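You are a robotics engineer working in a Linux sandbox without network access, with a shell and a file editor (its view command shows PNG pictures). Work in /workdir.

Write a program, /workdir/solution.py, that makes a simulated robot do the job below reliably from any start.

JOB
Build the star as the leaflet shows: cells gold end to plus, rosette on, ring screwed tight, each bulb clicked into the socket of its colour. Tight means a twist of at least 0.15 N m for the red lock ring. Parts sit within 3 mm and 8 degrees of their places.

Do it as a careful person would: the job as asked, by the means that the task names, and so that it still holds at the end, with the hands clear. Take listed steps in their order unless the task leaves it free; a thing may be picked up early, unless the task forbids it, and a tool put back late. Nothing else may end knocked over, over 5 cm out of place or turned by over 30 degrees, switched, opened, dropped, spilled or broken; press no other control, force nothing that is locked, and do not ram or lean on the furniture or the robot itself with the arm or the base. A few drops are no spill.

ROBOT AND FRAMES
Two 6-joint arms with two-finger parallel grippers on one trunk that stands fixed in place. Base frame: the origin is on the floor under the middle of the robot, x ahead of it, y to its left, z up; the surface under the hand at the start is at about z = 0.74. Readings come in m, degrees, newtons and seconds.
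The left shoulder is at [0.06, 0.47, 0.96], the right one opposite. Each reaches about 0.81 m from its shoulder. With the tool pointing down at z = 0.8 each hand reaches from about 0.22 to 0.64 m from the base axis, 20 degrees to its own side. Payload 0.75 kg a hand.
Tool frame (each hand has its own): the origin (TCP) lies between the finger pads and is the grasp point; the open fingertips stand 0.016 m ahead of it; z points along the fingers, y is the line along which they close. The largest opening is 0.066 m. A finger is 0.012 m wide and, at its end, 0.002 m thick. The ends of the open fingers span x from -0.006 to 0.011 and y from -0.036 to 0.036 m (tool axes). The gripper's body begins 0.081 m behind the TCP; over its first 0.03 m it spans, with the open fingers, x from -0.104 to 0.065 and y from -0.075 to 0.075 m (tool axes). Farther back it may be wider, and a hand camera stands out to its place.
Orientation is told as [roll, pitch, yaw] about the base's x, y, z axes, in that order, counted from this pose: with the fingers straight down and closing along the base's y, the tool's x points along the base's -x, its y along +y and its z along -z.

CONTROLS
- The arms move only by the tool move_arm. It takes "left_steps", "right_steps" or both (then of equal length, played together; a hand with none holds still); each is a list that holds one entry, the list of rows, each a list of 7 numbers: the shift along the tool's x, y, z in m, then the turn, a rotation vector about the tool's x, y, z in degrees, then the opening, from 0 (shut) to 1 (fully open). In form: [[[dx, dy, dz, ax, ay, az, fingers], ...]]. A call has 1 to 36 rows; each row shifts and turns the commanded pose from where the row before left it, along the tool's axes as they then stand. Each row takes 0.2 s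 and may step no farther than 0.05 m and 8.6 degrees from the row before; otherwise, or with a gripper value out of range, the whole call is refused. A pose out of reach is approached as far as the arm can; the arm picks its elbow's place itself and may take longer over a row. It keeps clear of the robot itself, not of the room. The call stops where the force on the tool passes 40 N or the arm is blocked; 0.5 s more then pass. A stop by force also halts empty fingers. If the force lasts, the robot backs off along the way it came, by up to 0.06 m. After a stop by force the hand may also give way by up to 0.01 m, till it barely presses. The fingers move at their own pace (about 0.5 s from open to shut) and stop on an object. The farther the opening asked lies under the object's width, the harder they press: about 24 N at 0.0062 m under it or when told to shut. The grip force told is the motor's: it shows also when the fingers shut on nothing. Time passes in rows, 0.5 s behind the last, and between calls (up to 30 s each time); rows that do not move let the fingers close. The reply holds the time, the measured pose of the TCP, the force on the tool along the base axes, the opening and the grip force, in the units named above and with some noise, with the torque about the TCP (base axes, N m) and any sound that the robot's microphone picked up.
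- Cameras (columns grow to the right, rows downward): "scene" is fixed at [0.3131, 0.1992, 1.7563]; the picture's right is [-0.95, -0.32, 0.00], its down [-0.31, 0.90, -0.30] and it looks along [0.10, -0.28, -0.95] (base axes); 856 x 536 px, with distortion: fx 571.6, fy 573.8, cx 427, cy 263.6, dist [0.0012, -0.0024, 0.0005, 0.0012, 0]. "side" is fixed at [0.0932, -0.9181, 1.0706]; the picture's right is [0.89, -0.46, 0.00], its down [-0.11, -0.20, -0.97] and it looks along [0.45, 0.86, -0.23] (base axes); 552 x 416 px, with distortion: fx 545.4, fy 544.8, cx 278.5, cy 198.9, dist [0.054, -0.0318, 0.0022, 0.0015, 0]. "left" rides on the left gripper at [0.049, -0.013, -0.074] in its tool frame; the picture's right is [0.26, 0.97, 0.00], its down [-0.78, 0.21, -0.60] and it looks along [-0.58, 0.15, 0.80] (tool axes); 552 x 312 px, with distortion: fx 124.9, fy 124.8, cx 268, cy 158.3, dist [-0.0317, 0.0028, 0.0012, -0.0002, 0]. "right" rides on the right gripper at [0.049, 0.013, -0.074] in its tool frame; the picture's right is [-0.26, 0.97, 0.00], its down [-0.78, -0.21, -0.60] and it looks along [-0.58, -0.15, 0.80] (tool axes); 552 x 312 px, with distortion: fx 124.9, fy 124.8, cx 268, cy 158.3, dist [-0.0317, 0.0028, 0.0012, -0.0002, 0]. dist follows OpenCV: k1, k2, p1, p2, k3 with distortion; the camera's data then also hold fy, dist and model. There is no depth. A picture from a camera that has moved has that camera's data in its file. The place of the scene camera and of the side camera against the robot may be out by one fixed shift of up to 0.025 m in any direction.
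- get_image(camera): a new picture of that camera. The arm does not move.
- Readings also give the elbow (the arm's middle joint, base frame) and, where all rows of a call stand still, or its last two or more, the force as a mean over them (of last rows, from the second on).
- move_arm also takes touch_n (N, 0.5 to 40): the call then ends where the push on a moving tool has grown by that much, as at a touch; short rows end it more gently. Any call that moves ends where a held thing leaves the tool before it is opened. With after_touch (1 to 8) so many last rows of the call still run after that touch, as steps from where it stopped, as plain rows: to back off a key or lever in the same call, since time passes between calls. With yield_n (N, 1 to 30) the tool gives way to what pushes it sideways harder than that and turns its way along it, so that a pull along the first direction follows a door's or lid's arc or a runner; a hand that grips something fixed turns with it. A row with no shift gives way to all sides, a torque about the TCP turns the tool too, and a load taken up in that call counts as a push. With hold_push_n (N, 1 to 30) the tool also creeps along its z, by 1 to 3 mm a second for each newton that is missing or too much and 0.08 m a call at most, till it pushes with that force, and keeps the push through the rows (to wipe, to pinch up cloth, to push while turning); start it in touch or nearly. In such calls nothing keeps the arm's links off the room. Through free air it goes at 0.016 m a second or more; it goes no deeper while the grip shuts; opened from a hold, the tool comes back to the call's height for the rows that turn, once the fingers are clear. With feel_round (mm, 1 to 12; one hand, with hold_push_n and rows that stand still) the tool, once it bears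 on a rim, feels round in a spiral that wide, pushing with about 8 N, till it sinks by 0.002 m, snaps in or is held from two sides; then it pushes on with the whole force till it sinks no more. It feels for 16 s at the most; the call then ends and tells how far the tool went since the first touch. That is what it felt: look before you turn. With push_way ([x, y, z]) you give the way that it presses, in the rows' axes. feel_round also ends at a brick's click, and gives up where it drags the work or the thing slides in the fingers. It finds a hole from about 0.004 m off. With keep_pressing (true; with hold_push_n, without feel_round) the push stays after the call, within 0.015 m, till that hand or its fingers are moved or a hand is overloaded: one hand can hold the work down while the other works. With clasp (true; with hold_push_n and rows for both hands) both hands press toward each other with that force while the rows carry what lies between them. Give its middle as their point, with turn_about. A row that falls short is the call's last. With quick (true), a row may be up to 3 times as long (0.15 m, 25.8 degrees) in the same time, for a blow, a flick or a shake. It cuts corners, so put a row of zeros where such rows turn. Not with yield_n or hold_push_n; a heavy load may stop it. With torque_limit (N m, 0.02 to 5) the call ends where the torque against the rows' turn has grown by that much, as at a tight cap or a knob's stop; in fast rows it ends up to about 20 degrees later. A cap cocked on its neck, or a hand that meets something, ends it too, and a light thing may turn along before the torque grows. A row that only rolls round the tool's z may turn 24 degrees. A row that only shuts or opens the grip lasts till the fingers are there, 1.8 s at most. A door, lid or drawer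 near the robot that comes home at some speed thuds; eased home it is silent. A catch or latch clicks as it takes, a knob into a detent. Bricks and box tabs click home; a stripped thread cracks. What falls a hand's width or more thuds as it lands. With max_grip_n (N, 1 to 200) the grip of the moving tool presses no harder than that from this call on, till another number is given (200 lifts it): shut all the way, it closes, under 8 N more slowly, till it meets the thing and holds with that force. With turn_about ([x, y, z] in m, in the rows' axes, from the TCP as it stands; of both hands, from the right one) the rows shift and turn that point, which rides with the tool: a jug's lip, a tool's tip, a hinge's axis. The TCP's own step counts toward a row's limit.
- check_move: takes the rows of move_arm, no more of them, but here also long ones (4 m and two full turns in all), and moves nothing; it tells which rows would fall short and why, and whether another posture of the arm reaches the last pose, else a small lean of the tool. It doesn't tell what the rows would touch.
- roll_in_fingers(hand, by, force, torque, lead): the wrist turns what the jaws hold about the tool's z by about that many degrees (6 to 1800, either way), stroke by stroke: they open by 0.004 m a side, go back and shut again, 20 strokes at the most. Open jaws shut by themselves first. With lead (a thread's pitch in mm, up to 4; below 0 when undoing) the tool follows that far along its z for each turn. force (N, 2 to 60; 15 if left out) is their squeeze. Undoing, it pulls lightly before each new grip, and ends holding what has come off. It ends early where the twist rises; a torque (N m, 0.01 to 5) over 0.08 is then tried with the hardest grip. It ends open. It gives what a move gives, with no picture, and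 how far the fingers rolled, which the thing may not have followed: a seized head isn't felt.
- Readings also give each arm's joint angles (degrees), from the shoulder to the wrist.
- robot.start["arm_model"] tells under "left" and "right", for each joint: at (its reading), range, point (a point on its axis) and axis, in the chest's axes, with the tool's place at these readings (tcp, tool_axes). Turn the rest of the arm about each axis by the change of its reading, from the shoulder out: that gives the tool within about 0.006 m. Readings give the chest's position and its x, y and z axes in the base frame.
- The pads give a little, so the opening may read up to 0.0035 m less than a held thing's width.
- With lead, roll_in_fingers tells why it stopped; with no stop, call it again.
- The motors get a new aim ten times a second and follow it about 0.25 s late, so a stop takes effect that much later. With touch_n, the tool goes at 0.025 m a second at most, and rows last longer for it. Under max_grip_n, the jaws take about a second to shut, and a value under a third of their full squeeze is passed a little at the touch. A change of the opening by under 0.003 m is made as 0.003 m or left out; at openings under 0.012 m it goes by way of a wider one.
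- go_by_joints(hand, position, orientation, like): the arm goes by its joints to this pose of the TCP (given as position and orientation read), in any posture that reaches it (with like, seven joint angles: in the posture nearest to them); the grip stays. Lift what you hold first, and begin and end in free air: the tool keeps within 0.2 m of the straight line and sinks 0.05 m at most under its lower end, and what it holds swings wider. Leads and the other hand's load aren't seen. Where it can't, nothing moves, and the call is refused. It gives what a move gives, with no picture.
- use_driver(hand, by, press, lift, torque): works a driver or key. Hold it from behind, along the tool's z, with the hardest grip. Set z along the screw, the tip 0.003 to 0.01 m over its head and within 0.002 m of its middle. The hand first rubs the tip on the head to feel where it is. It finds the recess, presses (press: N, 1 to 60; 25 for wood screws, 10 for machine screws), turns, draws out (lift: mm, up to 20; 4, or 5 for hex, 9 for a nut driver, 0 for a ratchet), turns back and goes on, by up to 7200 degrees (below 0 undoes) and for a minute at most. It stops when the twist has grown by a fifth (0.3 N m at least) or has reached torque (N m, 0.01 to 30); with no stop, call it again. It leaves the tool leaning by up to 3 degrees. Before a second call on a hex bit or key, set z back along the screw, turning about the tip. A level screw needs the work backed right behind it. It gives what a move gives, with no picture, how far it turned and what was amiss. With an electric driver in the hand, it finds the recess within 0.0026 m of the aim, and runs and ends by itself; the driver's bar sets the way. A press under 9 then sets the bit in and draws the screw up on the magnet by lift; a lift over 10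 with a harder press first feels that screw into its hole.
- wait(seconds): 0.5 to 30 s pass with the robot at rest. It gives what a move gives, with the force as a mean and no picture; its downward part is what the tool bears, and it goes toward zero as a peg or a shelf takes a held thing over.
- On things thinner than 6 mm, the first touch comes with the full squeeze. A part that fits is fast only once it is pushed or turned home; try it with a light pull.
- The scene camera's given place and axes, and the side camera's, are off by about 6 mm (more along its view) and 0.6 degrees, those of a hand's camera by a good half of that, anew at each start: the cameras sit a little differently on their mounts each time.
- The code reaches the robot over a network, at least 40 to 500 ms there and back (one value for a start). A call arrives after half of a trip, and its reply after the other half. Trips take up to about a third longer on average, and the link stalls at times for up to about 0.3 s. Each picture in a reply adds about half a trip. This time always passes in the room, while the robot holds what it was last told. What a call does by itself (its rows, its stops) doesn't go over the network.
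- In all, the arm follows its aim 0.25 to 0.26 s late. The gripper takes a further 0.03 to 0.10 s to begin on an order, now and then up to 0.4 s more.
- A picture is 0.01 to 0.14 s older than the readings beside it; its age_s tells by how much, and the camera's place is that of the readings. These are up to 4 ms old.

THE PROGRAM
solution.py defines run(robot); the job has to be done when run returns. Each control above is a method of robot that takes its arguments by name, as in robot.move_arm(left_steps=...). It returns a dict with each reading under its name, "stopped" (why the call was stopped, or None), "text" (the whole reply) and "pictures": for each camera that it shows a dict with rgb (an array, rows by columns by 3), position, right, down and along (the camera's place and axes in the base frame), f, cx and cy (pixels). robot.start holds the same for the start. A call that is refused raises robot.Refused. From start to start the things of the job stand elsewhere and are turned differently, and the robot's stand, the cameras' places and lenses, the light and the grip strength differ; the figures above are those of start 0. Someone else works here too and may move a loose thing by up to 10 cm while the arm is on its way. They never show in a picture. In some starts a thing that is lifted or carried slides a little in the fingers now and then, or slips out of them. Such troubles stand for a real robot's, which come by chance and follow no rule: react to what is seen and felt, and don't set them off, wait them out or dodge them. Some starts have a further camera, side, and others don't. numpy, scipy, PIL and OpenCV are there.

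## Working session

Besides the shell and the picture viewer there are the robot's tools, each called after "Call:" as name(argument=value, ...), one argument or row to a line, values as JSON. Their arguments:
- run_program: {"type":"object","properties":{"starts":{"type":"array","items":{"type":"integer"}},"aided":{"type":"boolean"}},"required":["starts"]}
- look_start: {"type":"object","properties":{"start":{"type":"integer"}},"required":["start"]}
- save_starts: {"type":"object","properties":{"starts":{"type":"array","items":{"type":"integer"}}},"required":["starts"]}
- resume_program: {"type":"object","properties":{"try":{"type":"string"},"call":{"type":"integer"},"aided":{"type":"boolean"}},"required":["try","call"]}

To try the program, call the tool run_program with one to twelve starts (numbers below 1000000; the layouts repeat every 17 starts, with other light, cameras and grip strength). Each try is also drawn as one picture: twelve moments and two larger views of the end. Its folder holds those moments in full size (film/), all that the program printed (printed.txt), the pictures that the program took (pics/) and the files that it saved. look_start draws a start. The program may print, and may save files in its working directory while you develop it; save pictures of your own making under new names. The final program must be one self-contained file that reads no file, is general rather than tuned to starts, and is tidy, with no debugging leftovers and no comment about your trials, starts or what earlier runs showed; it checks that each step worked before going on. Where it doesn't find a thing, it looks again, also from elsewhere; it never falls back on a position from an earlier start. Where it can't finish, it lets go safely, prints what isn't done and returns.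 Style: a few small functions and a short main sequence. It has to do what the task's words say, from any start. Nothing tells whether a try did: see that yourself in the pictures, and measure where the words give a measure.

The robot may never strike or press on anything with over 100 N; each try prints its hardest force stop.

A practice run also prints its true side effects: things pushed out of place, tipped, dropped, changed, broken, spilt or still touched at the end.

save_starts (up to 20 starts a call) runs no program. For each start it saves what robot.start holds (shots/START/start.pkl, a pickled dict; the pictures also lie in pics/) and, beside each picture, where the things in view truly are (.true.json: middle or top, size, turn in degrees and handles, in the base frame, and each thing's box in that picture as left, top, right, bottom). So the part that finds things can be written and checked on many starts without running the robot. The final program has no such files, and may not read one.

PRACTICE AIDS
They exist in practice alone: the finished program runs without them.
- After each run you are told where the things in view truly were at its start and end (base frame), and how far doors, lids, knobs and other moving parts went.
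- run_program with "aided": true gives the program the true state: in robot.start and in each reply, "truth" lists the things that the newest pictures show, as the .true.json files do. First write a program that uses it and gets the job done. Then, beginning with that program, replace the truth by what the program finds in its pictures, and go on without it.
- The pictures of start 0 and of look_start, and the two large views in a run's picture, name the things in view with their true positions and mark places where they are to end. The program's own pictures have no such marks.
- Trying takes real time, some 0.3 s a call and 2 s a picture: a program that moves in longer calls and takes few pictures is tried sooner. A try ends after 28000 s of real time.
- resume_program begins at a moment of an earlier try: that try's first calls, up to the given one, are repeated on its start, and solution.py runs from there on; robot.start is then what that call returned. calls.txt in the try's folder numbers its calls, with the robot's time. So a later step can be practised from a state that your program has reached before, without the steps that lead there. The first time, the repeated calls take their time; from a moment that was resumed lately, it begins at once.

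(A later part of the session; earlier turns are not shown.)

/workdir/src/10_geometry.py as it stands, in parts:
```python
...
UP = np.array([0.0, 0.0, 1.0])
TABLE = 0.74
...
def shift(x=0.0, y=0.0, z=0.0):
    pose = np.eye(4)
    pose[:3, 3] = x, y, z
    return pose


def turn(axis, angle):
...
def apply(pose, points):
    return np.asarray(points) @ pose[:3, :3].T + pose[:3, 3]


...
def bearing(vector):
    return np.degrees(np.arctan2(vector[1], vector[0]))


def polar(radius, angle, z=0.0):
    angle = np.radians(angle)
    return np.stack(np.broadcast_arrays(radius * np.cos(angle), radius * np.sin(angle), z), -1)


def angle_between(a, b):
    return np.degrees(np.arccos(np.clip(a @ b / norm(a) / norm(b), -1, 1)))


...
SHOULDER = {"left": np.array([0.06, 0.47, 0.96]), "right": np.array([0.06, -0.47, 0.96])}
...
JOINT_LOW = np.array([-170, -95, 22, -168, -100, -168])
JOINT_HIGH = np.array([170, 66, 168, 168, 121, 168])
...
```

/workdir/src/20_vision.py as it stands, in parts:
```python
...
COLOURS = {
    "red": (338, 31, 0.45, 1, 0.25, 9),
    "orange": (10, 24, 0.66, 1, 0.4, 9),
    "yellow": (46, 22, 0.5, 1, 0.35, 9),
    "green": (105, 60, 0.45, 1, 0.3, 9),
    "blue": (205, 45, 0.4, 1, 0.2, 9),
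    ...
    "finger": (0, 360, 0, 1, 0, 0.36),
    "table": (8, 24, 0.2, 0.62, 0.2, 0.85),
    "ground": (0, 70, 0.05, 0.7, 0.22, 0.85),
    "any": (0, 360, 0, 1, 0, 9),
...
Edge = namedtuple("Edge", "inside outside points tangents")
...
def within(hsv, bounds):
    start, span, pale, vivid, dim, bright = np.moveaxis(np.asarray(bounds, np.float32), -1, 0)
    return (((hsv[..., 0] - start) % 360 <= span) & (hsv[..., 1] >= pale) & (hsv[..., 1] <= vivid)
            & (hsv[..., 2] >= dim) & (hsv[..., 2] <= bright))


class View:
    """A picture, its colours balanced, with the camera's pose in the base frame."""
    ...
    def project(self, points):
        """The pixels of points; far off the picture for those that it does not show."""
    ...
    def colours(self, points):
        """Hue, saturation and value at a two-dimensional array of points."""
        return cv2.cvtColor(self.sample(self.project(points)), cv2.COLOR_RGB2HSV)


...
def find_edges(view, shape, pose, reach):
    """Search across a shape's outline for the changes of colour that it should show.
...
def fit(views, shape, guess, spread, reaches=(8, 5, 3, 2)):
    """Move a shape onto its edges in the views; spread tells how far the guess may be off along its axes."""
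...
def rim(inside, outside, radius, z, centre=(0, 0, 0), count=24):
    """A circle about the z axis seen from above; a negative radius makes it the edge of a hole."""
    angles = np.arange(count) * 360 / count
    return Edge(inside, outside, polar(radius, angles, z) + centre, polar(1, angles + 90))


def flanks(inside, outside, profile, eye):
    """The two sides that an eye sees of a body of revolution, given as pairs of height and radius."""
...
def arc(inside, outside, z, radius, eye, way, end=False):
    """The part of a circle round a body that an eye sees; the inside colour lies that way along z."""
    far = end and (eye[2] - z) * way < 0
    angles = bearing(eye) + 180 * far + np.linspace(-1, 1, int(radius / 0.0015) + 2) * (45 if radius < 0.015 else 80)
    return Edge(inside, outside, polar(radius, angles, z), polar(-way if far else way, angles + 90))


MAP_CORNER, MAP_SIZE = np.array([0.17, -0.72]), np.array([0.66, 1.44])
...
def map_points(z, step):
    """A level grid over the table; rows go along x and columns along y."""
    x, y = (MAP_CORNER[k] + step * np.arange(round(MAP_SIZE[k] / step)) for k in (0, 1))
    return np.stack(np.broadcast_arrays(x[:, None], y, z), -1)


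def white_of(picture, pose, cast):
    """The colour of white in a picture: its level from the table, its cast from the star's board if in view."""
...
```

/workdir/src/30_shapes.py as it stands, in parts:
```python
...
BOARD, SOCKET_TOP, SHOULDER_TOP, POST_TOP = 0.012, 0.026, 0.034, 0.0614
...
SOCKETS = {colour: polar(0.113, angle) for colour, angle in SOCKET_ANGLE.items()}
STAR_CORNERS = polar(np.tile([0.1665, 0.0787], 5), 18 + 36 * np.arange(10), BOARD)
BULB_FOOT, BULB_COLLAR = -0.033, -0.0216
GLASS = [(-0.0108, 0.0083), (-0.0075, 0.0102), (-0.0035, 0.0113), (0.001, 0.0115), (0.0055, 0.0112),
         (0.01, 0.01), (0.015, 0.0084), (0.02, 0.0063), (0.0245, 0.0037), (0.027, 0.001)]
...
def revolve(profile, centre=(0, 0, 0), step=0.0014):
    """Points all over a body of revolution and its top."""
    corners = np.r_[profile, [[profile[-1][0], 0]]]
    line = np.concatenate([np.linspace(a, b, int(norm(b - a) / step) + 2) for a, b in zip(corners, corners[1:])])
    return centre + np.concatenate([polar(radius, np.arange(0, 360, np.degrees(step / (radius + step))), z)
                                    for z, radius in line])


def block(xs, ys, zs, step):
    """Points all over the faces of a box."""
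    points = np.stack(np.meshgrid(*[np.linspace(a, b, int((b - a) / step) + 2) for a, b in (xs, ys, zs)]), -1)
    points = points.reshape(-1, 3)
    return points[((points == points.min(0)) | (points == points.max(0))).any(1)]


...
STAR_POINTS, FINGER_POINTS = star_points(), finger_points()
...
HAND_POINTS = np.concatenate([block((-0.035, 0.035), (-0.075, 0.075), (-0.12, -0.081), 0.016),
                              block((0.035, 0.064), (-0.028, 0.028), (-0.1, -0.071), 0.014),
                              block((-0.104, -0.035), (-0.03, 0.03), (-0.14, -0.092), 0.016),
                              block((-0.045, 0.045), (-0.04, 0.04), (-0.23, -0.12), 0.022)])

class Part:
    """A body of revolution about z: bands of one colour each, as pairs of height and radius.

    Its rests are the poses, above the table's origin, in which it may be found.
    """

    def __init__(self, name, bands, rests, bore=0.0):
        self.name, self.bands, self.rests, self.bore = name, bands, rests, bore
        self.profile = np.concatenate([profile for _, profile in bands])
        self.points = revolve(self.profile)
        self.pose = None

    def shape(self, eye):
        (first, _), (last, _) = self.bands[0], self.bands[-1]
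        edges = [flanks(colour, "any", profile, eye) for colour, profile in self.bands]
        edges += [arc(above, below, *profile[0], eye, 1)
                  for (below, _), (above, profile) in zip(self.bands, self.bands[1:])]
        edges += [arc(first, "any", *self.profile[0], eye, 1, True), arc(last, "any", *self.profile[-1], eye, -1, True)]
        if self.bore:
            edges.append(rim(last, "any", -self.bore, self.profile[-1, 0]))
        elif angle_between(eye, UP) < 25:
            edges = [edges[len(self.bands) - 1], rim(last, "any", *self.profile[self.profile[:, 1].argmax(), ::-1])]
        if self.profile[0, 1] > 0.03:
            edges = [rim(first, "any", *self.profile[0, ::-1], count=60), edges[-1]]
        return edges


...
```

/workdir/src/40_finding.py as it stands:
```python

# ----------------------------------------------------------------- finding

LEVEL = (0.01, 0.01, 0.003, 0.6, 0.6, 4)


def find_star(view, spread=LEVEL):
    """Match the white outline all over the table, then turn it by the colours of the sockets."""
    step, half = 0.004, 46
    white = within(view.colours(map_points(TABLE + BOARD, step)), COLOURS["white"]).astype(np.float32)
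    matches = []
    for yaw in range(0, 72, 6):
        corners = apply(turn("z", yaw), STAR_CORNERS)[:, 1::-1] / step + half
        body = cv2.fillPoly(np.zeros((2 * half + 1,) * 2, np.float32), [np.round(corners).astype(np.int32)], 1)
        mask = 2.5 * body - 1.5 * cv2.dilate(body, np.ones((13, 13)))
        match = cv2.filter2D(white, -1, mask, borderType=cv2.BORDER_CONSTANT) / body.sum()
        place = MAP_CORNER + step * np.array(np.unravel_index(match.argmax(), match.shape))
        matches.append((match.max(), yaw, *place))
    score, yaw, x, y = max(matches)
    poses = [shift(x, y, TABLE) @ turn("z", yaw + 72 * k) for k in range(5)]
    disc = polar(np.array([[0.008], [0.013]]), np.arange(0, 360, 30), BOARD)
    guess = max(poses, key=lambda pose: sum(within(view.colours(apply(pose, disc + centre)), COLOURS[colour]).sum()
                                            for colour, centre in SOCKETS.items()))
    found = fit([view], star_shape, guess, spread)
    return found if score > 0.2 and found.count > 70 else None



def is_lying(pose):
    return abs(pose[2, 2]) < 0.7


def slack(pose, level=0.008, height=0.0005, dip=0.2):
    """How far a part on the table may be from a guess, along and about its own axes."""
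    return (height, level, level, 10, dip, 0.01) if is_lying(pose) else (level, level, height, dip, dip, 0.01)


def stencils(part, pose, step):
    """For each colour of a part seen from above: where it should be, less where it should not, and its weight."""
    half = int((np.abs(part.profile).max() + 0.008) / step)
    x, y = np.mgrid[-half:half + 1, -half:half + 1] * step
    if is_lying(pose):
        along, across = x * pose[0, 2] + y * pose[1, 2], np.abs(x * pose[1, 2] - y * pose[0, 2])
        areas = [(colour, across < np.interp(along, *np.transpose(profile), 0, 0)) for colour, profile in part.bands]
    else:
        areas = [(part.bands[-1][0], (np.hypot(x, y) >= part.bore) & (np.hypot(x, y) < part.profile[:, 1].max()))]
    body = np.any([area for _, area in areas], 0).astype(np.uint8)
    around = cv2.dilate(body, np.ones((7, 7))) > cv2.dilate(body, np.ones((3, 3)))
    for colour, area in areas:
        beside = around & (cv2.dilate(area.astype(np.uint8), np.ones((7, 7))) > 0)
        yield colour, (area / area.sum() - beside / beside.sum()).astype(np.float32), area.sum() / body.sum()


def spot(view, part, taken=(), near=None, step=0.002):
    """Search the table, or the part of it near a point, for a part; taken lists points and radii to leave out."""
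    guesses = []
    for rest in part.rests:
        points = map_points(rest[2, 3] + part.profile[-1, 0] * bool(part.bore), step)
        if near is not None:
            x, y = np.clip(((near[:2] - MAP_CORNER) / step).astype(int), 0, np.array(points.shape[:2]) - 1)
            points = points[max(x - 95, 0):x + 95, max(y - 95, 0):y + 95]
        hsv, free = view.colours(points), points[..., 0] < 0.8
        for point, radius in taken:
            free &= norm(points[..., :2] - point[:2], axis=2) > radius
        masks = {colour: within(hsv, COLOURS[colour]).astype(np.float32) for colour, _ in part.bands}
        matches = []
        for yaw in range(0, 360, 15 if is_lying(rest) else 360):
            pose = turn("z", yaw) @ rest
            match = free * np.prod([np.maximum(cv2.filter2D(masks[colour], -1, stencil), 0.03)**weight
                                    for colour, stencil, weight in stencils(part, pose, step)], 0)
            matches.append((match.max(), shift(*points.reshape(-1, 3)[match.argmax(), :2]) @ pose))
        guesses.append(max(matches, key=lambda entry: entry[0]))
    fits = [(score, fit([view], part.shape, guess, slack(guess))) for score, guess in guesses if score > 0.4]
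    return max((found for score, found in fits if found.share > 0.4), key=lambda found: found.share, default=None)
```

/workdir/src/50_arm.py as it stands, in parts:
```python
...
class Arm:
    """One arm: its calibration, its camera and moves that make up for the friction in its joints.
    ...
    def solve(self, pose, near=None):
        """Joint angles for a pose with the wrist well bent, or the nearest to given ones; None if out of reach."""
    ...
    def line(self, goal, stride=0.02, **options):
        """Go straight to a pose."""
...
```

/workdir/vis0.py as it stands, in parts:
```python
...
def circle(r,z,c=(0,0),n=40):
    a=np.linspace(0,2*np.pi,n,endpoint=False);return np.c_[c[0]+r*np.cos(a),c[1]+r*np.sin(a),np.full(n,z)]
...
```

View /workdir/v/a.png

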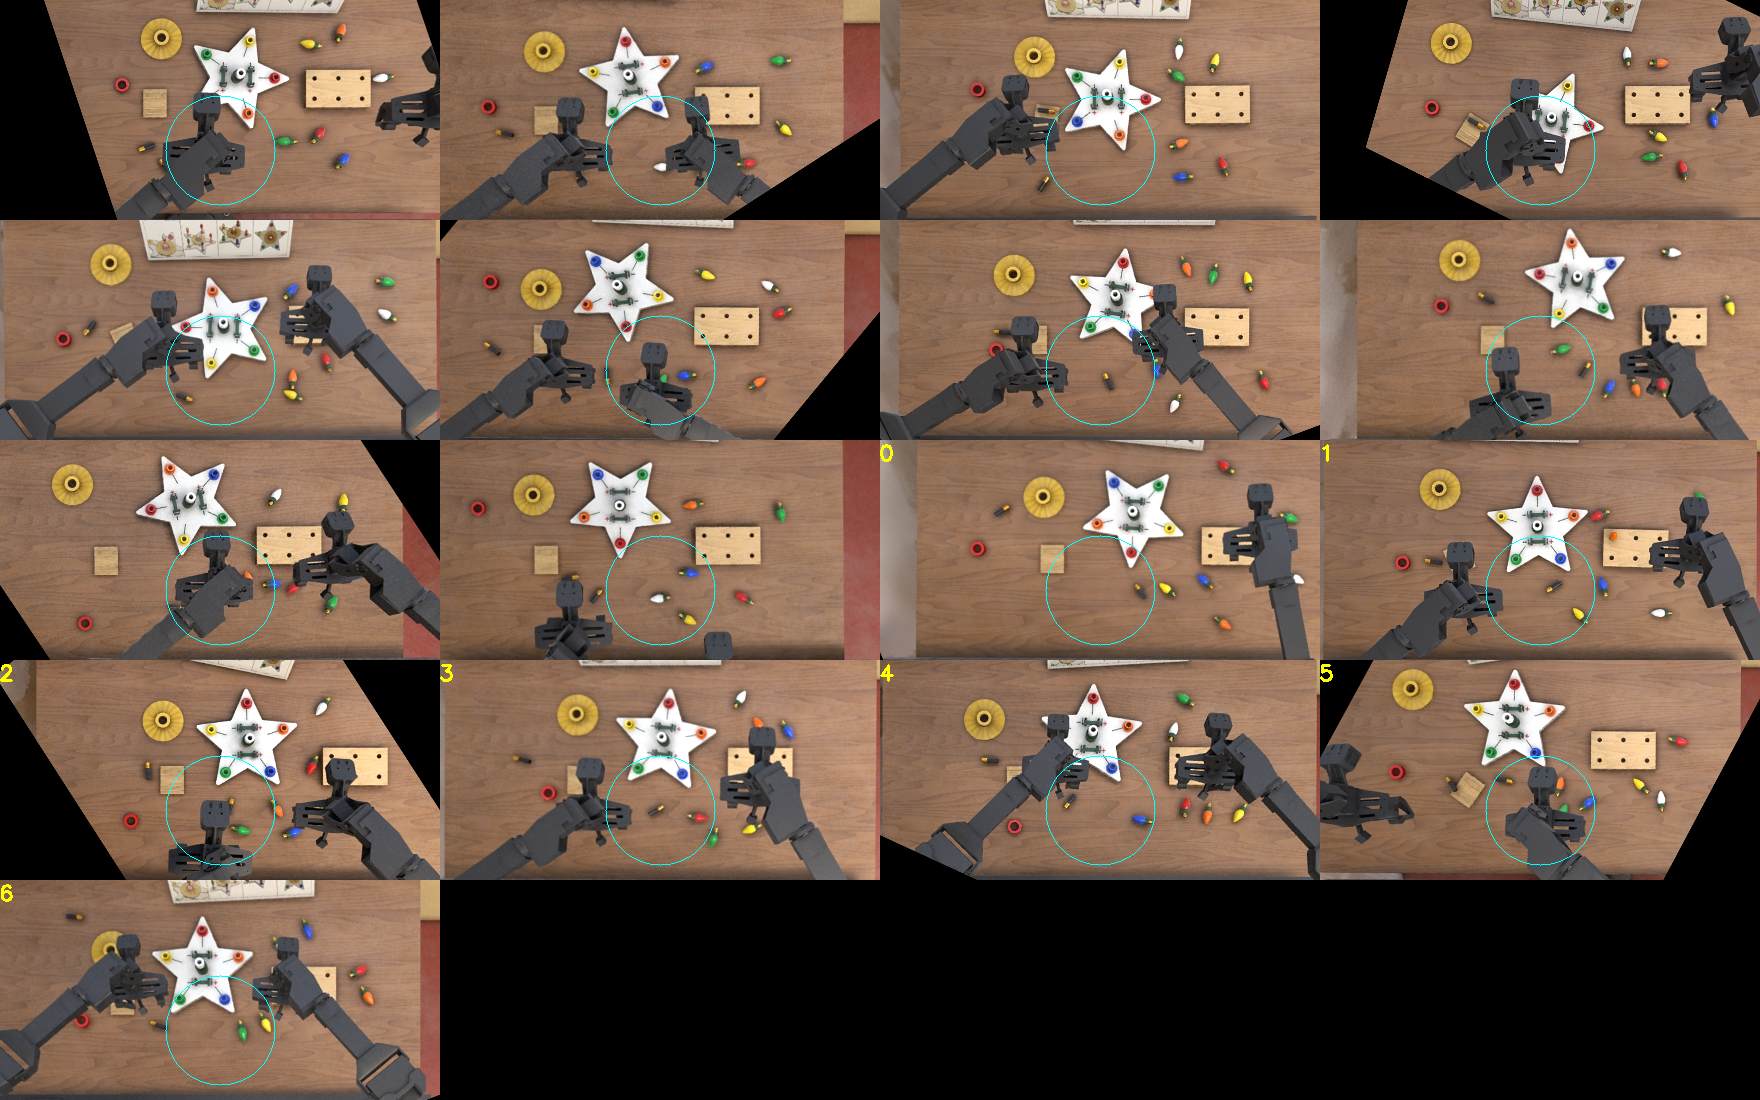

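```bash
cd /workdir; cp -r src src_old2; python3 - <<'EOF'
import re
def sub(f,a,b,n=1):
    s=open(f).read();assert a in s,(f,a);open(f,'w').write(s.replace(a,b,n))
sub('src/20_vision.py','''    "table": (8, 24, 0.2, 0.62, 0.2, 0.85),\n''','''    "pine": (29, 12, 0.25, 0.52, 0.5, 9),\n''')
s=open('src/30_shapes.py').read()
i=s.index('class Part:')
s=s[:i]+'''class Thing:
    """Something on the table: its edges as a function of the eye, points on its surface and its pose.

    The fingers grip it across a width and stay above a floor; enough is the share of its edges that proves it.
    """

    def __init__(self, name, shape, points, enough, width=0.0, floor=0.0):
        self.name, self.shape, self.points, self.enough = name, shape, points, enough
        self.width, self.floor, self.pose = width, floor, None


class Block(Thing):
    """A block of pine that is only in the way."""

    def __init__(self, name, length, breadth, height):
        self.corners = np.array([[1, 1, 2], [-1, 1, 2], [-1, -1, 2], [1, -1, 2]]) * [length, breadth, height] / 2
        edges = [Edge("pine", "any", np.linspace(a, b, 14)[1:-1], np.tile(b - a, (12, 1)))
                 for a, b in zip(self.corners, np.roll(self.corners, -1, 0))]
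        super().__init__(name, lambda eye: edges, block(*self.corners[[2, 0]].T, 0.0014), 0.4)


class Part(Thing):
    """A body of revolution about z: bands of one colour each, as pairs of height and radius.

    Its rests are the poses, above the table's origin, in which it may be found. In the star's
    frame it belongs at its seat, and first meets the star that much higher, at its entry.
    """

    def __init__(self, name, bands, rests, seat, entry, width, floor, bore=0.0):
        self.bands, self.rests, self.seat, self.entry, self.bore = bands, rests, seat, entry, bore
        self.profile, self.seated = np.concatenate([profile for _, profile in bands]), False
        super().__init__(name, self.edges, revolve(self.profile), 0.45, width, floor)

    def edges(self, eye):
        (first, _), (last, _) = self.bands[0], self.bands[-1]
        edges = [flanks(colour, "any", profile, eye) for colour, profile in self.bands]
        edges += [arc(above, below, *profile[0], eye, 1)
                  for (below, _), (above, profile) in zip(self.bands, self.bands[1:])]
        edges += [arc(first, "any", *self.profile[0], eye, 1, True), arc(last, "any", *self.profile[-1], eye, -1, True)]
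        if self.bore:
            edges.append(rim(last, "any", -self.bore, self.profile[-1, 0]))
        elif angle_between(eye, UP) < 25:
            edges = [edges[len(self.bands) - 1], rim(last, "any", *self.profile[self.profile[:, 1].argmax(), ::-1])]
        if self.profile[0, 1] > 0.03:
            edges = [rim(first, "any", *self.profile[0, ::-1], count=60), edges[-1]]
        return edges


def lying(height, dip=0):
    return shift(z=TABLE + height) @ turn("y", 90 + dip)


def make_cell(y):
    bands = [("black", [(-0.025, 0.007), (0.0085, 0.007)]), ("gold", [(0.0085, 0.007), (0.0245, 0.007)])]
    return Part("cell", bands, [lying(0.007)], shift(0, y, 0.021) @ turn("y", 90), 0.012, 0.014, 0.0)


def make_rosette():
    bands = [("gold", [(0.004, 0.061), (0.005, 0.0223), (0.013, 0.0223)])]
    return Part("rosette", bands, [shift(z=TABLE)], shift(z=SHOULDER_TOP), 0.0275, 0.0446, 0.005, 0.0127)


def make_ring():
    bands = [("red", [(0, 0.0202), (0.013, 0.0202)])]
    return Part("ring", bands, [shift(z=TABLE)], shift(z=SHOULDER_TOP + 0.013), 0.0145, 0.0404, 0.0015, 0.0128)


def make_bulb(colour):
    bands = [("brass", [(BULB_FOOT, 0.0047), (-0.031, 0.0052), (BULB_COLLAR, 0.0052)]),
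             ("dark green", [(BULB_COLLAR, 0.0085), (GLASS[0][0], 0.0085)]), (colour, GLASS)]
    mouth = POST_TOP * UP if colour == "white" else SOCKETS[colour] + SOCKET_TOP * UP
    return Part(f"{colour} bulb", bands, [lying(0.0115, 5), shift(z=TABLE + 0.04)], shift(*mouth - BULB_COLLAR * UP),
                BULB_COLLAR - BULB_FOOT, 0.023, -0.012)
'''
open('src/30_shapes.py','w').write(s)
s=open('src/40_finding.py').read()
i=s.index('def stencils')
s='''
# ----------------------------------------------------------------- finding

def is_lying(pose):
    return abs(pose[2, 2]) < 0.7


def slack(pose, level=0.008, height=0.0005, dip=0.2):
    """How far a thing at rest may be from a guess, along and about its own axes."""
    return (height, level, level, 10, dip, 0.01) if is_lying(pose) else (level, level, height, dip, dip, 4)


def measure(views, thing, guess, **doubts):
    """The pose of a thing that should be near a guess; None if the views do not show it there."""
    if guess is None:
        return None
    found = fit(views, thing.shape, guess, slack(guess, **doubts))
    return found.pose if found.share > thing.enough else None


def match_outline(view, colour, corners, yaws):
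    """The level pose in which an outline best covers a patch of one colour."""
    step, half = 0.004, 46
    patch = within(view.colours(map_points(TABLE + corners[0, 2], step)), COLOURS[colour]).astype(np.float32)
    matches = []
    for yaw in yaws:
        pixels = np.round(apply(turn("z", yaw), corners)[:, 1::-1] / step + half).astype(np.int32)
        body = cv2.fillPoly(np.zeros((2 * half + 1,) * 2, np.float32), [pixels], 1)
        mask = 2.5 * body - 1.5 * cv2.dilate(body, np.ones((13, 13)))
        match = cv2.filter2D(patch, -1, mask, borderType=cv2.BORDER_CONSTANT) / body.sum()
        matches.append((match.max(), yaw, *MAP_CORNER + step * np.array(np.unravel_index(match.argmax(), match.shape))))
    _, yaw, x, y = max(matches)
    return shift(x, y, TABLE) @ turn("z", yaw)


def guess_star(view):
    """Match the star's white outline, then turn it by the colours of the sockets."""
    outline = match_outline(view, "white", STAR_CORNERS, range(0, 72, 6))
    disc = polar(np.array([[0.008], [0.013]]), np.arange(0, 360, 30), BOARD)
    return max((outline @ turn("z", 72 * k) for k in range(5)),
               key=lambda pose: sum(within(view.colours(apply(pose, disc + centre)), COLOURS[colour]).sum()
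                                    for colour, centre in SOCKETS.items()))


'''+s[i:]
s=s[:s.index('    fits = [(score')]+'''    fits = [fit([view], part.shape, guess, slack(guess)) for score, guess in guesses if score > 0.4]
    best = max(fits, key=lambda found: found.share, default=None)
    return best.pose if best and best.share > 0.4 else None


def find(view, thing, taken=(), near=None, **doubts):
    """The pose of a thing where it was last seen, else wherever the view shows it; None if it does not."""
    pose = measure([view], thing, thing.pose, **doubts)
    if pose is not None:
        return pose
    if isinstance(thing, Part):
        return spot(view, thing, taken, near)
    if isinstance(thing, Block):
        return measure([view], thing, match_outline(view, "pine", thing.corners, range(0, 180, 6)))
    return measure([view], thing, guess_star(view), **doubts)
'''
open('src/40_finding.py','w').write(s)
EOF
cat > src/60_planning.py <<'EOF'


# ---------------------------------------------------------------- planning

GRID = 0.002
# The point of the tool that is brought to a part's axis, and how much wider than the part the fingers open.
PINCH, PLAY = np.array([0.003, 0, 0.008]), 0.012
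Grasp = namedtuple("Grasp", "cost arm attitude width")
Plan = namedtuple("Plan", "cost grasp target")


def cell_of(points):
    index = np.round((points[..., :2] - MAP_CORNER) / GRID).astype(int)
    return tuple(np.clip(index[..., k], 0, round(MAP_SIZE[k] / GRID) - 1) for k in (0, 1))


def widen(heights, margin):
    return cv2.dilate(heights, cv2.getStructuringElement(cv2.MORPH_ELLIPSE, (2 * round(margin / GRID) + 1,) * 2))


class Relief:
    """The heights of the table, the robot's stand, the leaflet and some things, to tell where there is room."""

    def __init__(self, things):
        x = map_points(0, GRID)[..., 0]
        self.heights = np.select([x < 0.205, x > 0.79], [0.845, 1.0], TABLE - 0.001).astype(np.float32)
        for thing in things:
            points = apply(thing.pose, thing.points)
            np.maximum.at(self.heights, cell_of(points), points[:, 2].astype(np.float32))
        self.widened = [widen(self.heights, margin) for margin in (0.002, 0.006, 0.012)]

    def room(self, points, level):
        return (points[:, 2] - self.widened[level][cell_of(points)]).min()

    def crowding(self, tool, opening):
        """0 where the hand has ample room, 1 or 2 where it has less and infinity where it does not fit."""
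        finger = FINGER_POINTS + [0, opening / 2, 0]
        fingers, body = apply(tool, np.r_[finger, finger * [1, -1, 1]]), apply(tool, HAND_POINTS)
        if self.room(fingers, 0) < 0.001 or self.room(body, 1) < 0.005:
            return np.inf
        return int(self.room(fingers, 1) < 0.001) + int(self.room(body, 2) < 0.01)


def strain(arm, tool):
    """How near a pose is to the arm's limits; infinity if it, or the way down to it, is beyond them."""
    q = arm.solve(tool)
    if q is None or arm.solve(shift(z=0.04) @ tool, q) is None:
        return np.inf
    spare = np.minimum(q - arm.offsets - JOINT_LOW, JOINT_HIGH - q + arm.offsets)
    return 2 * (np.maximum(0, 1 - spare / [10, 12, 20, 25, 10, 25])**2).sum() + max(0, 1 - (q[4] - 20) / 15)**2


def way_up(tool):
    """The direction nearest to straight up that runs along the finger pads."""
    way = UP - tool[2, 1] * tool[:3, 1]
    return way / norm(way)


def grip_pose(thing, attitude, width):
    """The tool's pose on a thing, with the open fingertips just off its floor, and how far that raised it.

    The attitude is a heading, counted from a lying thing's axis, a tilt toward it and a lean to the side.
    """
    heading, tilt, lean = attitude
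    pose, flat = thing.pose, is_lying(thing.pose)
    centre = pose[:3, 3] + max(thing.floor, 0) * UP * (not flat)
    floor = pose[2, 3] + (-thing.width / 2 if flat else thing.floor)
    heading += bearing(pose[:, 2]) * flat
    tool = shift(*centre) @ turn("z", heading) @ turn("x", lean) @ turn("y", 180 - tilt) @ shift(*-PINCH)
    tips = np.array(list(product((-0.002, 0.008), np.array([-1, 1]) * (width + PLAY + 0.005) / 2, [0.016])))
    rise = max(0, floor + 0.0015 - apply(tool, tips)[:, 2].min()) / way_up(tool)[2]
    return shift(*rise * way_up(tool)) @ tool, rise * flat


def grasps(arms, thing, relief):
    """The ways to grip a thing where it rests, best first."""
    ways = [((heading, tilt, 0), thing.width, 0) for heading in range(0, 360, 20) for tilt in (0, 15, 25, 35, 45)]
    if is_lying(thing.pose):
        ways = [((end + skew, tilt, lean), thing.width, (skew / 12)**2 + (lean / 15)**2) for end, skew, tilt, lean
                in product((0, 180), (0, -18, 18), (-45, -40, -35, -30, -15, 0, 15, 30, 45), range(-30, 31, 10))]
        if thing.name == "cell":
            ways += [((side, tilt, 0), 0.05, 3) for side in (-90, 90) for tilt in (0, 15, 25, 35, 45)]
    found = []
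    for attitude, width, cost in ways:
        tool, rise = grip_pose(thing, attitude, width)
        for arm in arms if rise < 0.0065 else ():
            total = cost + (attitude[1] / 50)**2 + (rise / 0.004)**2 + strain(arm, tool)
            if total < np.inf:
                found.append(Grasp(total + relief.crowding(tool, width + PLAY), arm, attitude, width))
    return sorted((grasp for grasp in found if grasp.cost < np.inf), key=lambda grasp: grasp.cost)


def placing(arm, held, width, target, relief, spins=range(0, 360, 6)):
    """The cost of the best way to put a held part at a target, and the target spun about its axis for it."""
    best = np.inf, target
    for spin in spins:
        tool = target @ turn("z", spin) @ inv(held)
        cost = (angle_between(tool[:3, 2], -UP) / 50)**2 + (tool[2, 1] / 0.25)**2
        if cost < min(best[0], 6) and cost + strain(arm, tool) < best[0]:
            cost += strain(arm, tool) + relief.crowding(tool, width + 0.006)
            best = min(best, (cost, target @ turn("z", spin)), key=lambda entry: entry[0])
    return best


def plan_move(options, thing, target, relief, **limits):
    """The best of some grasps for taking a thing to a target; None if none of them will do."""
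    best, known = Plan(np.inf, None, None), {}
    for grasp in options:
        if grasp.cost >= best.cost:
            break
        held = inv(grip_pose(thing, grasp.attitude, grasp.width)[0]) @ thing.pose
        key = grasp.arm, grasp.width, *np.round(held[:3, 2], 2)
        if key not in known:
            known[key] = placing(grasp.arm, held, grasp.width, target, relief, **limits)[0]
        if grasp.cost + known[key] < best.cost:
            best = Plan(grasp.cost + known[key], grasp, target)
    return best if best.grasp else None
EOF
cat > dev.py <<'EOF'
import glob,sys
for _f in sorted(glob.glob('/workdir/src/[0-9]*.py')): exec(compile(open(_f).read(),_f,'exec'))
from lib0 import *
np.set_printoptions(linewidth=200,suppress=True,precision=2)
mm=lambda s:np.round(np.asarray(s)*[1e3,1e3,1e3,1,1,1],2)
def star_true(things):
    t=[t for t in things if t['name']=='star frame'][0]
    return shift(*t['centre'][:2],TABLE)@turn('z',t['yaw'])@shift(y=-.0151)
def overlay(view,items,s=4,box=None,reach=2):
    im=cv2.resize(view.picture['rgb'],None,fx=s,fy=s,interpolation=cv2.INTER_CUBIC);allu=[]
    for shape,pose in items:
        P,N,U,hit=find_edges(view,shape,pose,reach);u=view.project(apply(pose,P));allu.append(u[u[:,0]>-1e3])
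        for a,b,h in zip(u,U,hit):
            if np.abs(a).max()<3000:
                cv2.circle(im,tuple(np.round((a+.5)*s-.5).astype(int).tolist()),1,(0,255,255) if h else (255,0,255),-1)
                if h: cv2.line(im,tuple(np.round((a+.5)*s-.5).astype(int).tolist()),tuple(np.round((b+.5)*s-.5).astype(int).tolist()),(0,255,255))
    if box is None: return im
    if len(box)==2:
        c=np.concatenate(allu);c=(c.min(0)+c.max(0))/2 if len(c) else np.array([276,156]);H,W=view.rgb.shape[:2]
        x=int(np.clip(c[0]-box[0]/2,0,W-box[0]));y=int(np.clip(c[1]-box[1]/2,0,H-box[1]));box=(x,y,x+box[0],y+box[1])
    return im[box[1]*s:box[3]*s,box[0]*s:box[2]*s]
def mk(n): return make_bulb(n.split()[0]) if n.endswith('bulb') else {'penlight cell':lambda:make_cell(.04),'gold rosette':make_rosette,'red lock ring':make_ring}.get(n,lambda:None)()
def view(v): return View(v['pic'],v['pose'],white_of(v['pic'],v['pose'],v.get('cast')))
def ideal(side):
    a=Arm.__new__(Arm);a.side=side;a.offsets=np.zeros(6);return a
EOF
cat > t.py <<'EOF'
from dev import *
import time
L,R=ideal('left'),ideal('right')
star=Thing('star',star_shape,STAR_POINTS,.25)
def held_bulb(tilt):
    b=make_bulb('red');b.pose=shift(.4,0)@b.rests[0];return inv(grip_pose(b,(0,tilt,0),b.width)[0])@b.pose
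H={t:held_bulb(t) for t in(-45,-40,-35)}
def cost(pose):
    star.pose=pose;done=[star]
    for p in(make_cell(.04),make_cell(-.04),make_rosette(),make_ring(),make_bulb('white')): p.pose=pose@p.seat;done.append(p)
    bulbs=sorted((make_bulb(c) for c in SOCKETS),key=lambda b:-norm((pose@b.seat)[:2,3]-SHOULDER['right'][:2]));out=[]
    for b in bulbs:
        rel=Relief(done);out.append([placing(R,H[t],b.width,pose@b.seat,rel)[0] for t in(-40,-35)]);b.pose=pose@b.seat;done.append(b)
    return np.array(out)
t0=time.time()
for x,y in((.36,0),(.38,0),(.40,0),(.40,.03),(.38,.03),(.42,.04),(.38,-.02),(.44,0)):
    print(x,y,'dist',norm(np.array([x,y])-SHOULDER['left'][:2]).round(3),norm(np.array([x,y])-SHOULDER['right'][:2]).round(3))
    b=bearing(SHOULDER['right']-[x,y,0])
    for yaw in range(-36,36,12):
        c=cost(shift(x,y,TABLE)@turn('z',b-90+yaw));print('  ',yaw,c[:,0].round(1),c[:,1].round(1))
print(time.time()-t0)
EOF
python3 t.py
```

```text
0.36 0 dist 0.558 0.558
   -36 [inf inf 1.2 1.2 1.2] [inf inf 1.4 1.4 1.4]
   -24 [3.2 1.2 inf 1.2 1.2] [3.5 1.4 inf 1.4 1.6]
   -12 [2.3 1.2 inf 1.2 1.2] [inf 1.4 inf 1.4 1.4]
   0 [1.2 inf inf 1.2 1.2] [1.4 inf inf 1.4 1.4]
   12 [1.5 inf 1.2 2.2 1.2] [1.9 inf 1.4 2.4 1.4]
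   24 [3.2 inf 1.2 1.2 1.2] [3.5 inf 1.4 1.4 1.4]
0.38 0 dist 0.569 0.569
   -36 [inf inf 1.2 1.2 1.2] [inf inf 1.4 1.4 inf]
   -24 [3.9 1.2 inf 1.2 1.2] [4.3 1.4 inf 1.4 1.5]
   -12 [1.9 1.2 2.2 1.2 1.2] [2.8 1.4 2.4 1.4 1.4]
   0 [1.3 1.3 2.2 1.2 1.2] [1.5 inf 2.4 1.4 1.4]
   12 [1.9 inf 1.2 1.2 1.2] [2.3 inf 1.4 1.4 1.4]
   24 [3.9 inf 1.2 1.2 1.2] [4.3 inf 1.4 1.4 1.4]
0.4 0 dist 0.58 0.58
   -36 [inf inf 1.2 1.2 1.2] [inf 4.5 1.4 1.4 1.4]
   -24 [inf 1.2 2.2 1.2 1.2] [inf 1.4 2.6 1.4 1.5]
   -12 [2.5 1.2 1.3 1.2 1.2] [2.9 1.5 1.4 1.4 1.4]
   0 [1.4 1.4 1.2 1.2 1.2] [1.6 2.6 1.4 1.4 1.4]
   12 [2.5 1.2 1.2 1.2 1.2] [2.9 3.  1.4 1.4 1.4]
   24 [inf inf 1.2 1.2 1.2] [inf inf 1.4 1.4 1.4]
0.4 0.03 dist 0.556 0.605
   -36 [inf 1.2 inf 1.2 1.2] [inf 1.4 inf 1.4 1.4]
   -24 [inf 1.3 2.9 1.2 1.2] [inf 1.6 2.1 1.4 1.4]
   -12 [inf 1.7 1.4 1.2 1.2] [inf 1.8 1.5 1.4 1.4]
   0 [2.1 2.1 1.2 1.2 1.2] [2.4 3.3 1.4 1.4 1.4]
   12 [inf 1.7 1.2 1.2 1.2] [inf 3.2 1.4 1.4 1.4]
   24 [inf inf 1.2 1.2 1.2] [inf inf 1.4 1.4 1.4]
0.38 0.03 dist 0.544 0.594
   -36 [inf inf 1.2 1.2 1.2] [inf inf 1.4 1.4 1.4]
   -24 [inf 1.2 2.8 1.2 1.2] [inf 1.5 inf 1.4 1.4]
   -12 [3.6 1.4 2.2 1.2 1.2] [3.8 1.7 2.4 1.4 1.4]
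   0 [1.7 1.7 1.2 2.2 1.2] [1.9 inf 1.4 2.4 1.4]
   12 [3.6 inf 1.2 1.2 1.2] [3.8 inf 1.4 1.4 1.4]
   24 [inf inf 1.2 1.2 1.2] [inf inf 1.4 1.4 1.4]
0.42 0.04 dist 0.561 0.624
   -36 [inf inf 1.3 1.2 1.2] [inf inf 1.5 1.4 1.4]
   -24 [inf 1.7 3.  1.2 1.2] [inf 1.9 2.2 1.4 1.4]
   -12 [inf 2.2 1.4 1.2 1.2] [inf 2.5 1.5 1.4 1.4]
   0 [3.9 3.9 1.2 1.2 1.2] [4.2 4.2 1.4 1.4 1.4]
   12 [inf 2.2 1.2 1.2 1.2] [inf 2.7 1.4 1.4 1.4]
   24 [inf 1.7 1.2 1.2 1.2] [inf 3.2 1.4 1.4 1.4]
0.38 -0.02 dist 0.585 0.552
   -36 [inf inf 1.2 1.2 1.2] [inf inf 1.4 1.4 1.4]
   -24 [2.8 1.2 inf 1.2 1.2] [3.3 1.4 inf 1.4 1.6]
   -12 [1.4 1.2 2.2 1.2 1.2] [2.5 1.4 2.4 1.4 1.4]
   0 [1.2 1.2 2.2 1.2 1.2] [inf 1.4 2.4 1.4 1.4]
   12 [1.4 2.9 1.2 1.2 1.2] [1.7 inf 1.4 1.4 1.4]
   24 [2.8 inf 1.2 1.2 1.2] [3.3 inf 1.4 1.4 1.4]
0.44 0 dist 0.604 0.604
   -36 [inf 1.2 1.2 1.2 1.2] [inf 2.7 1.4 1.4 1.4]
   -24 [inf 1.3 2.7 1.2 1.2] [inf 1.6 2.1 1.4 1.4]
   -12 [inf 1.6 1.4 1.2 1.2] [inf 1.8 1.5 1.4 1.4]
   0 [2.1 2.1 1.2 1.2 1.2] [2.4 2.4 1.4 1.4 1.4]
   12 [inf 1.6 1.2 1.2 1.2] [inf 1.8 1.4 1.4 1.4]
   24 [inf 1.3 1.2 1.2 1.2] [inf 1.9 1.4 1.4 1.4]
11.057565689086914
```

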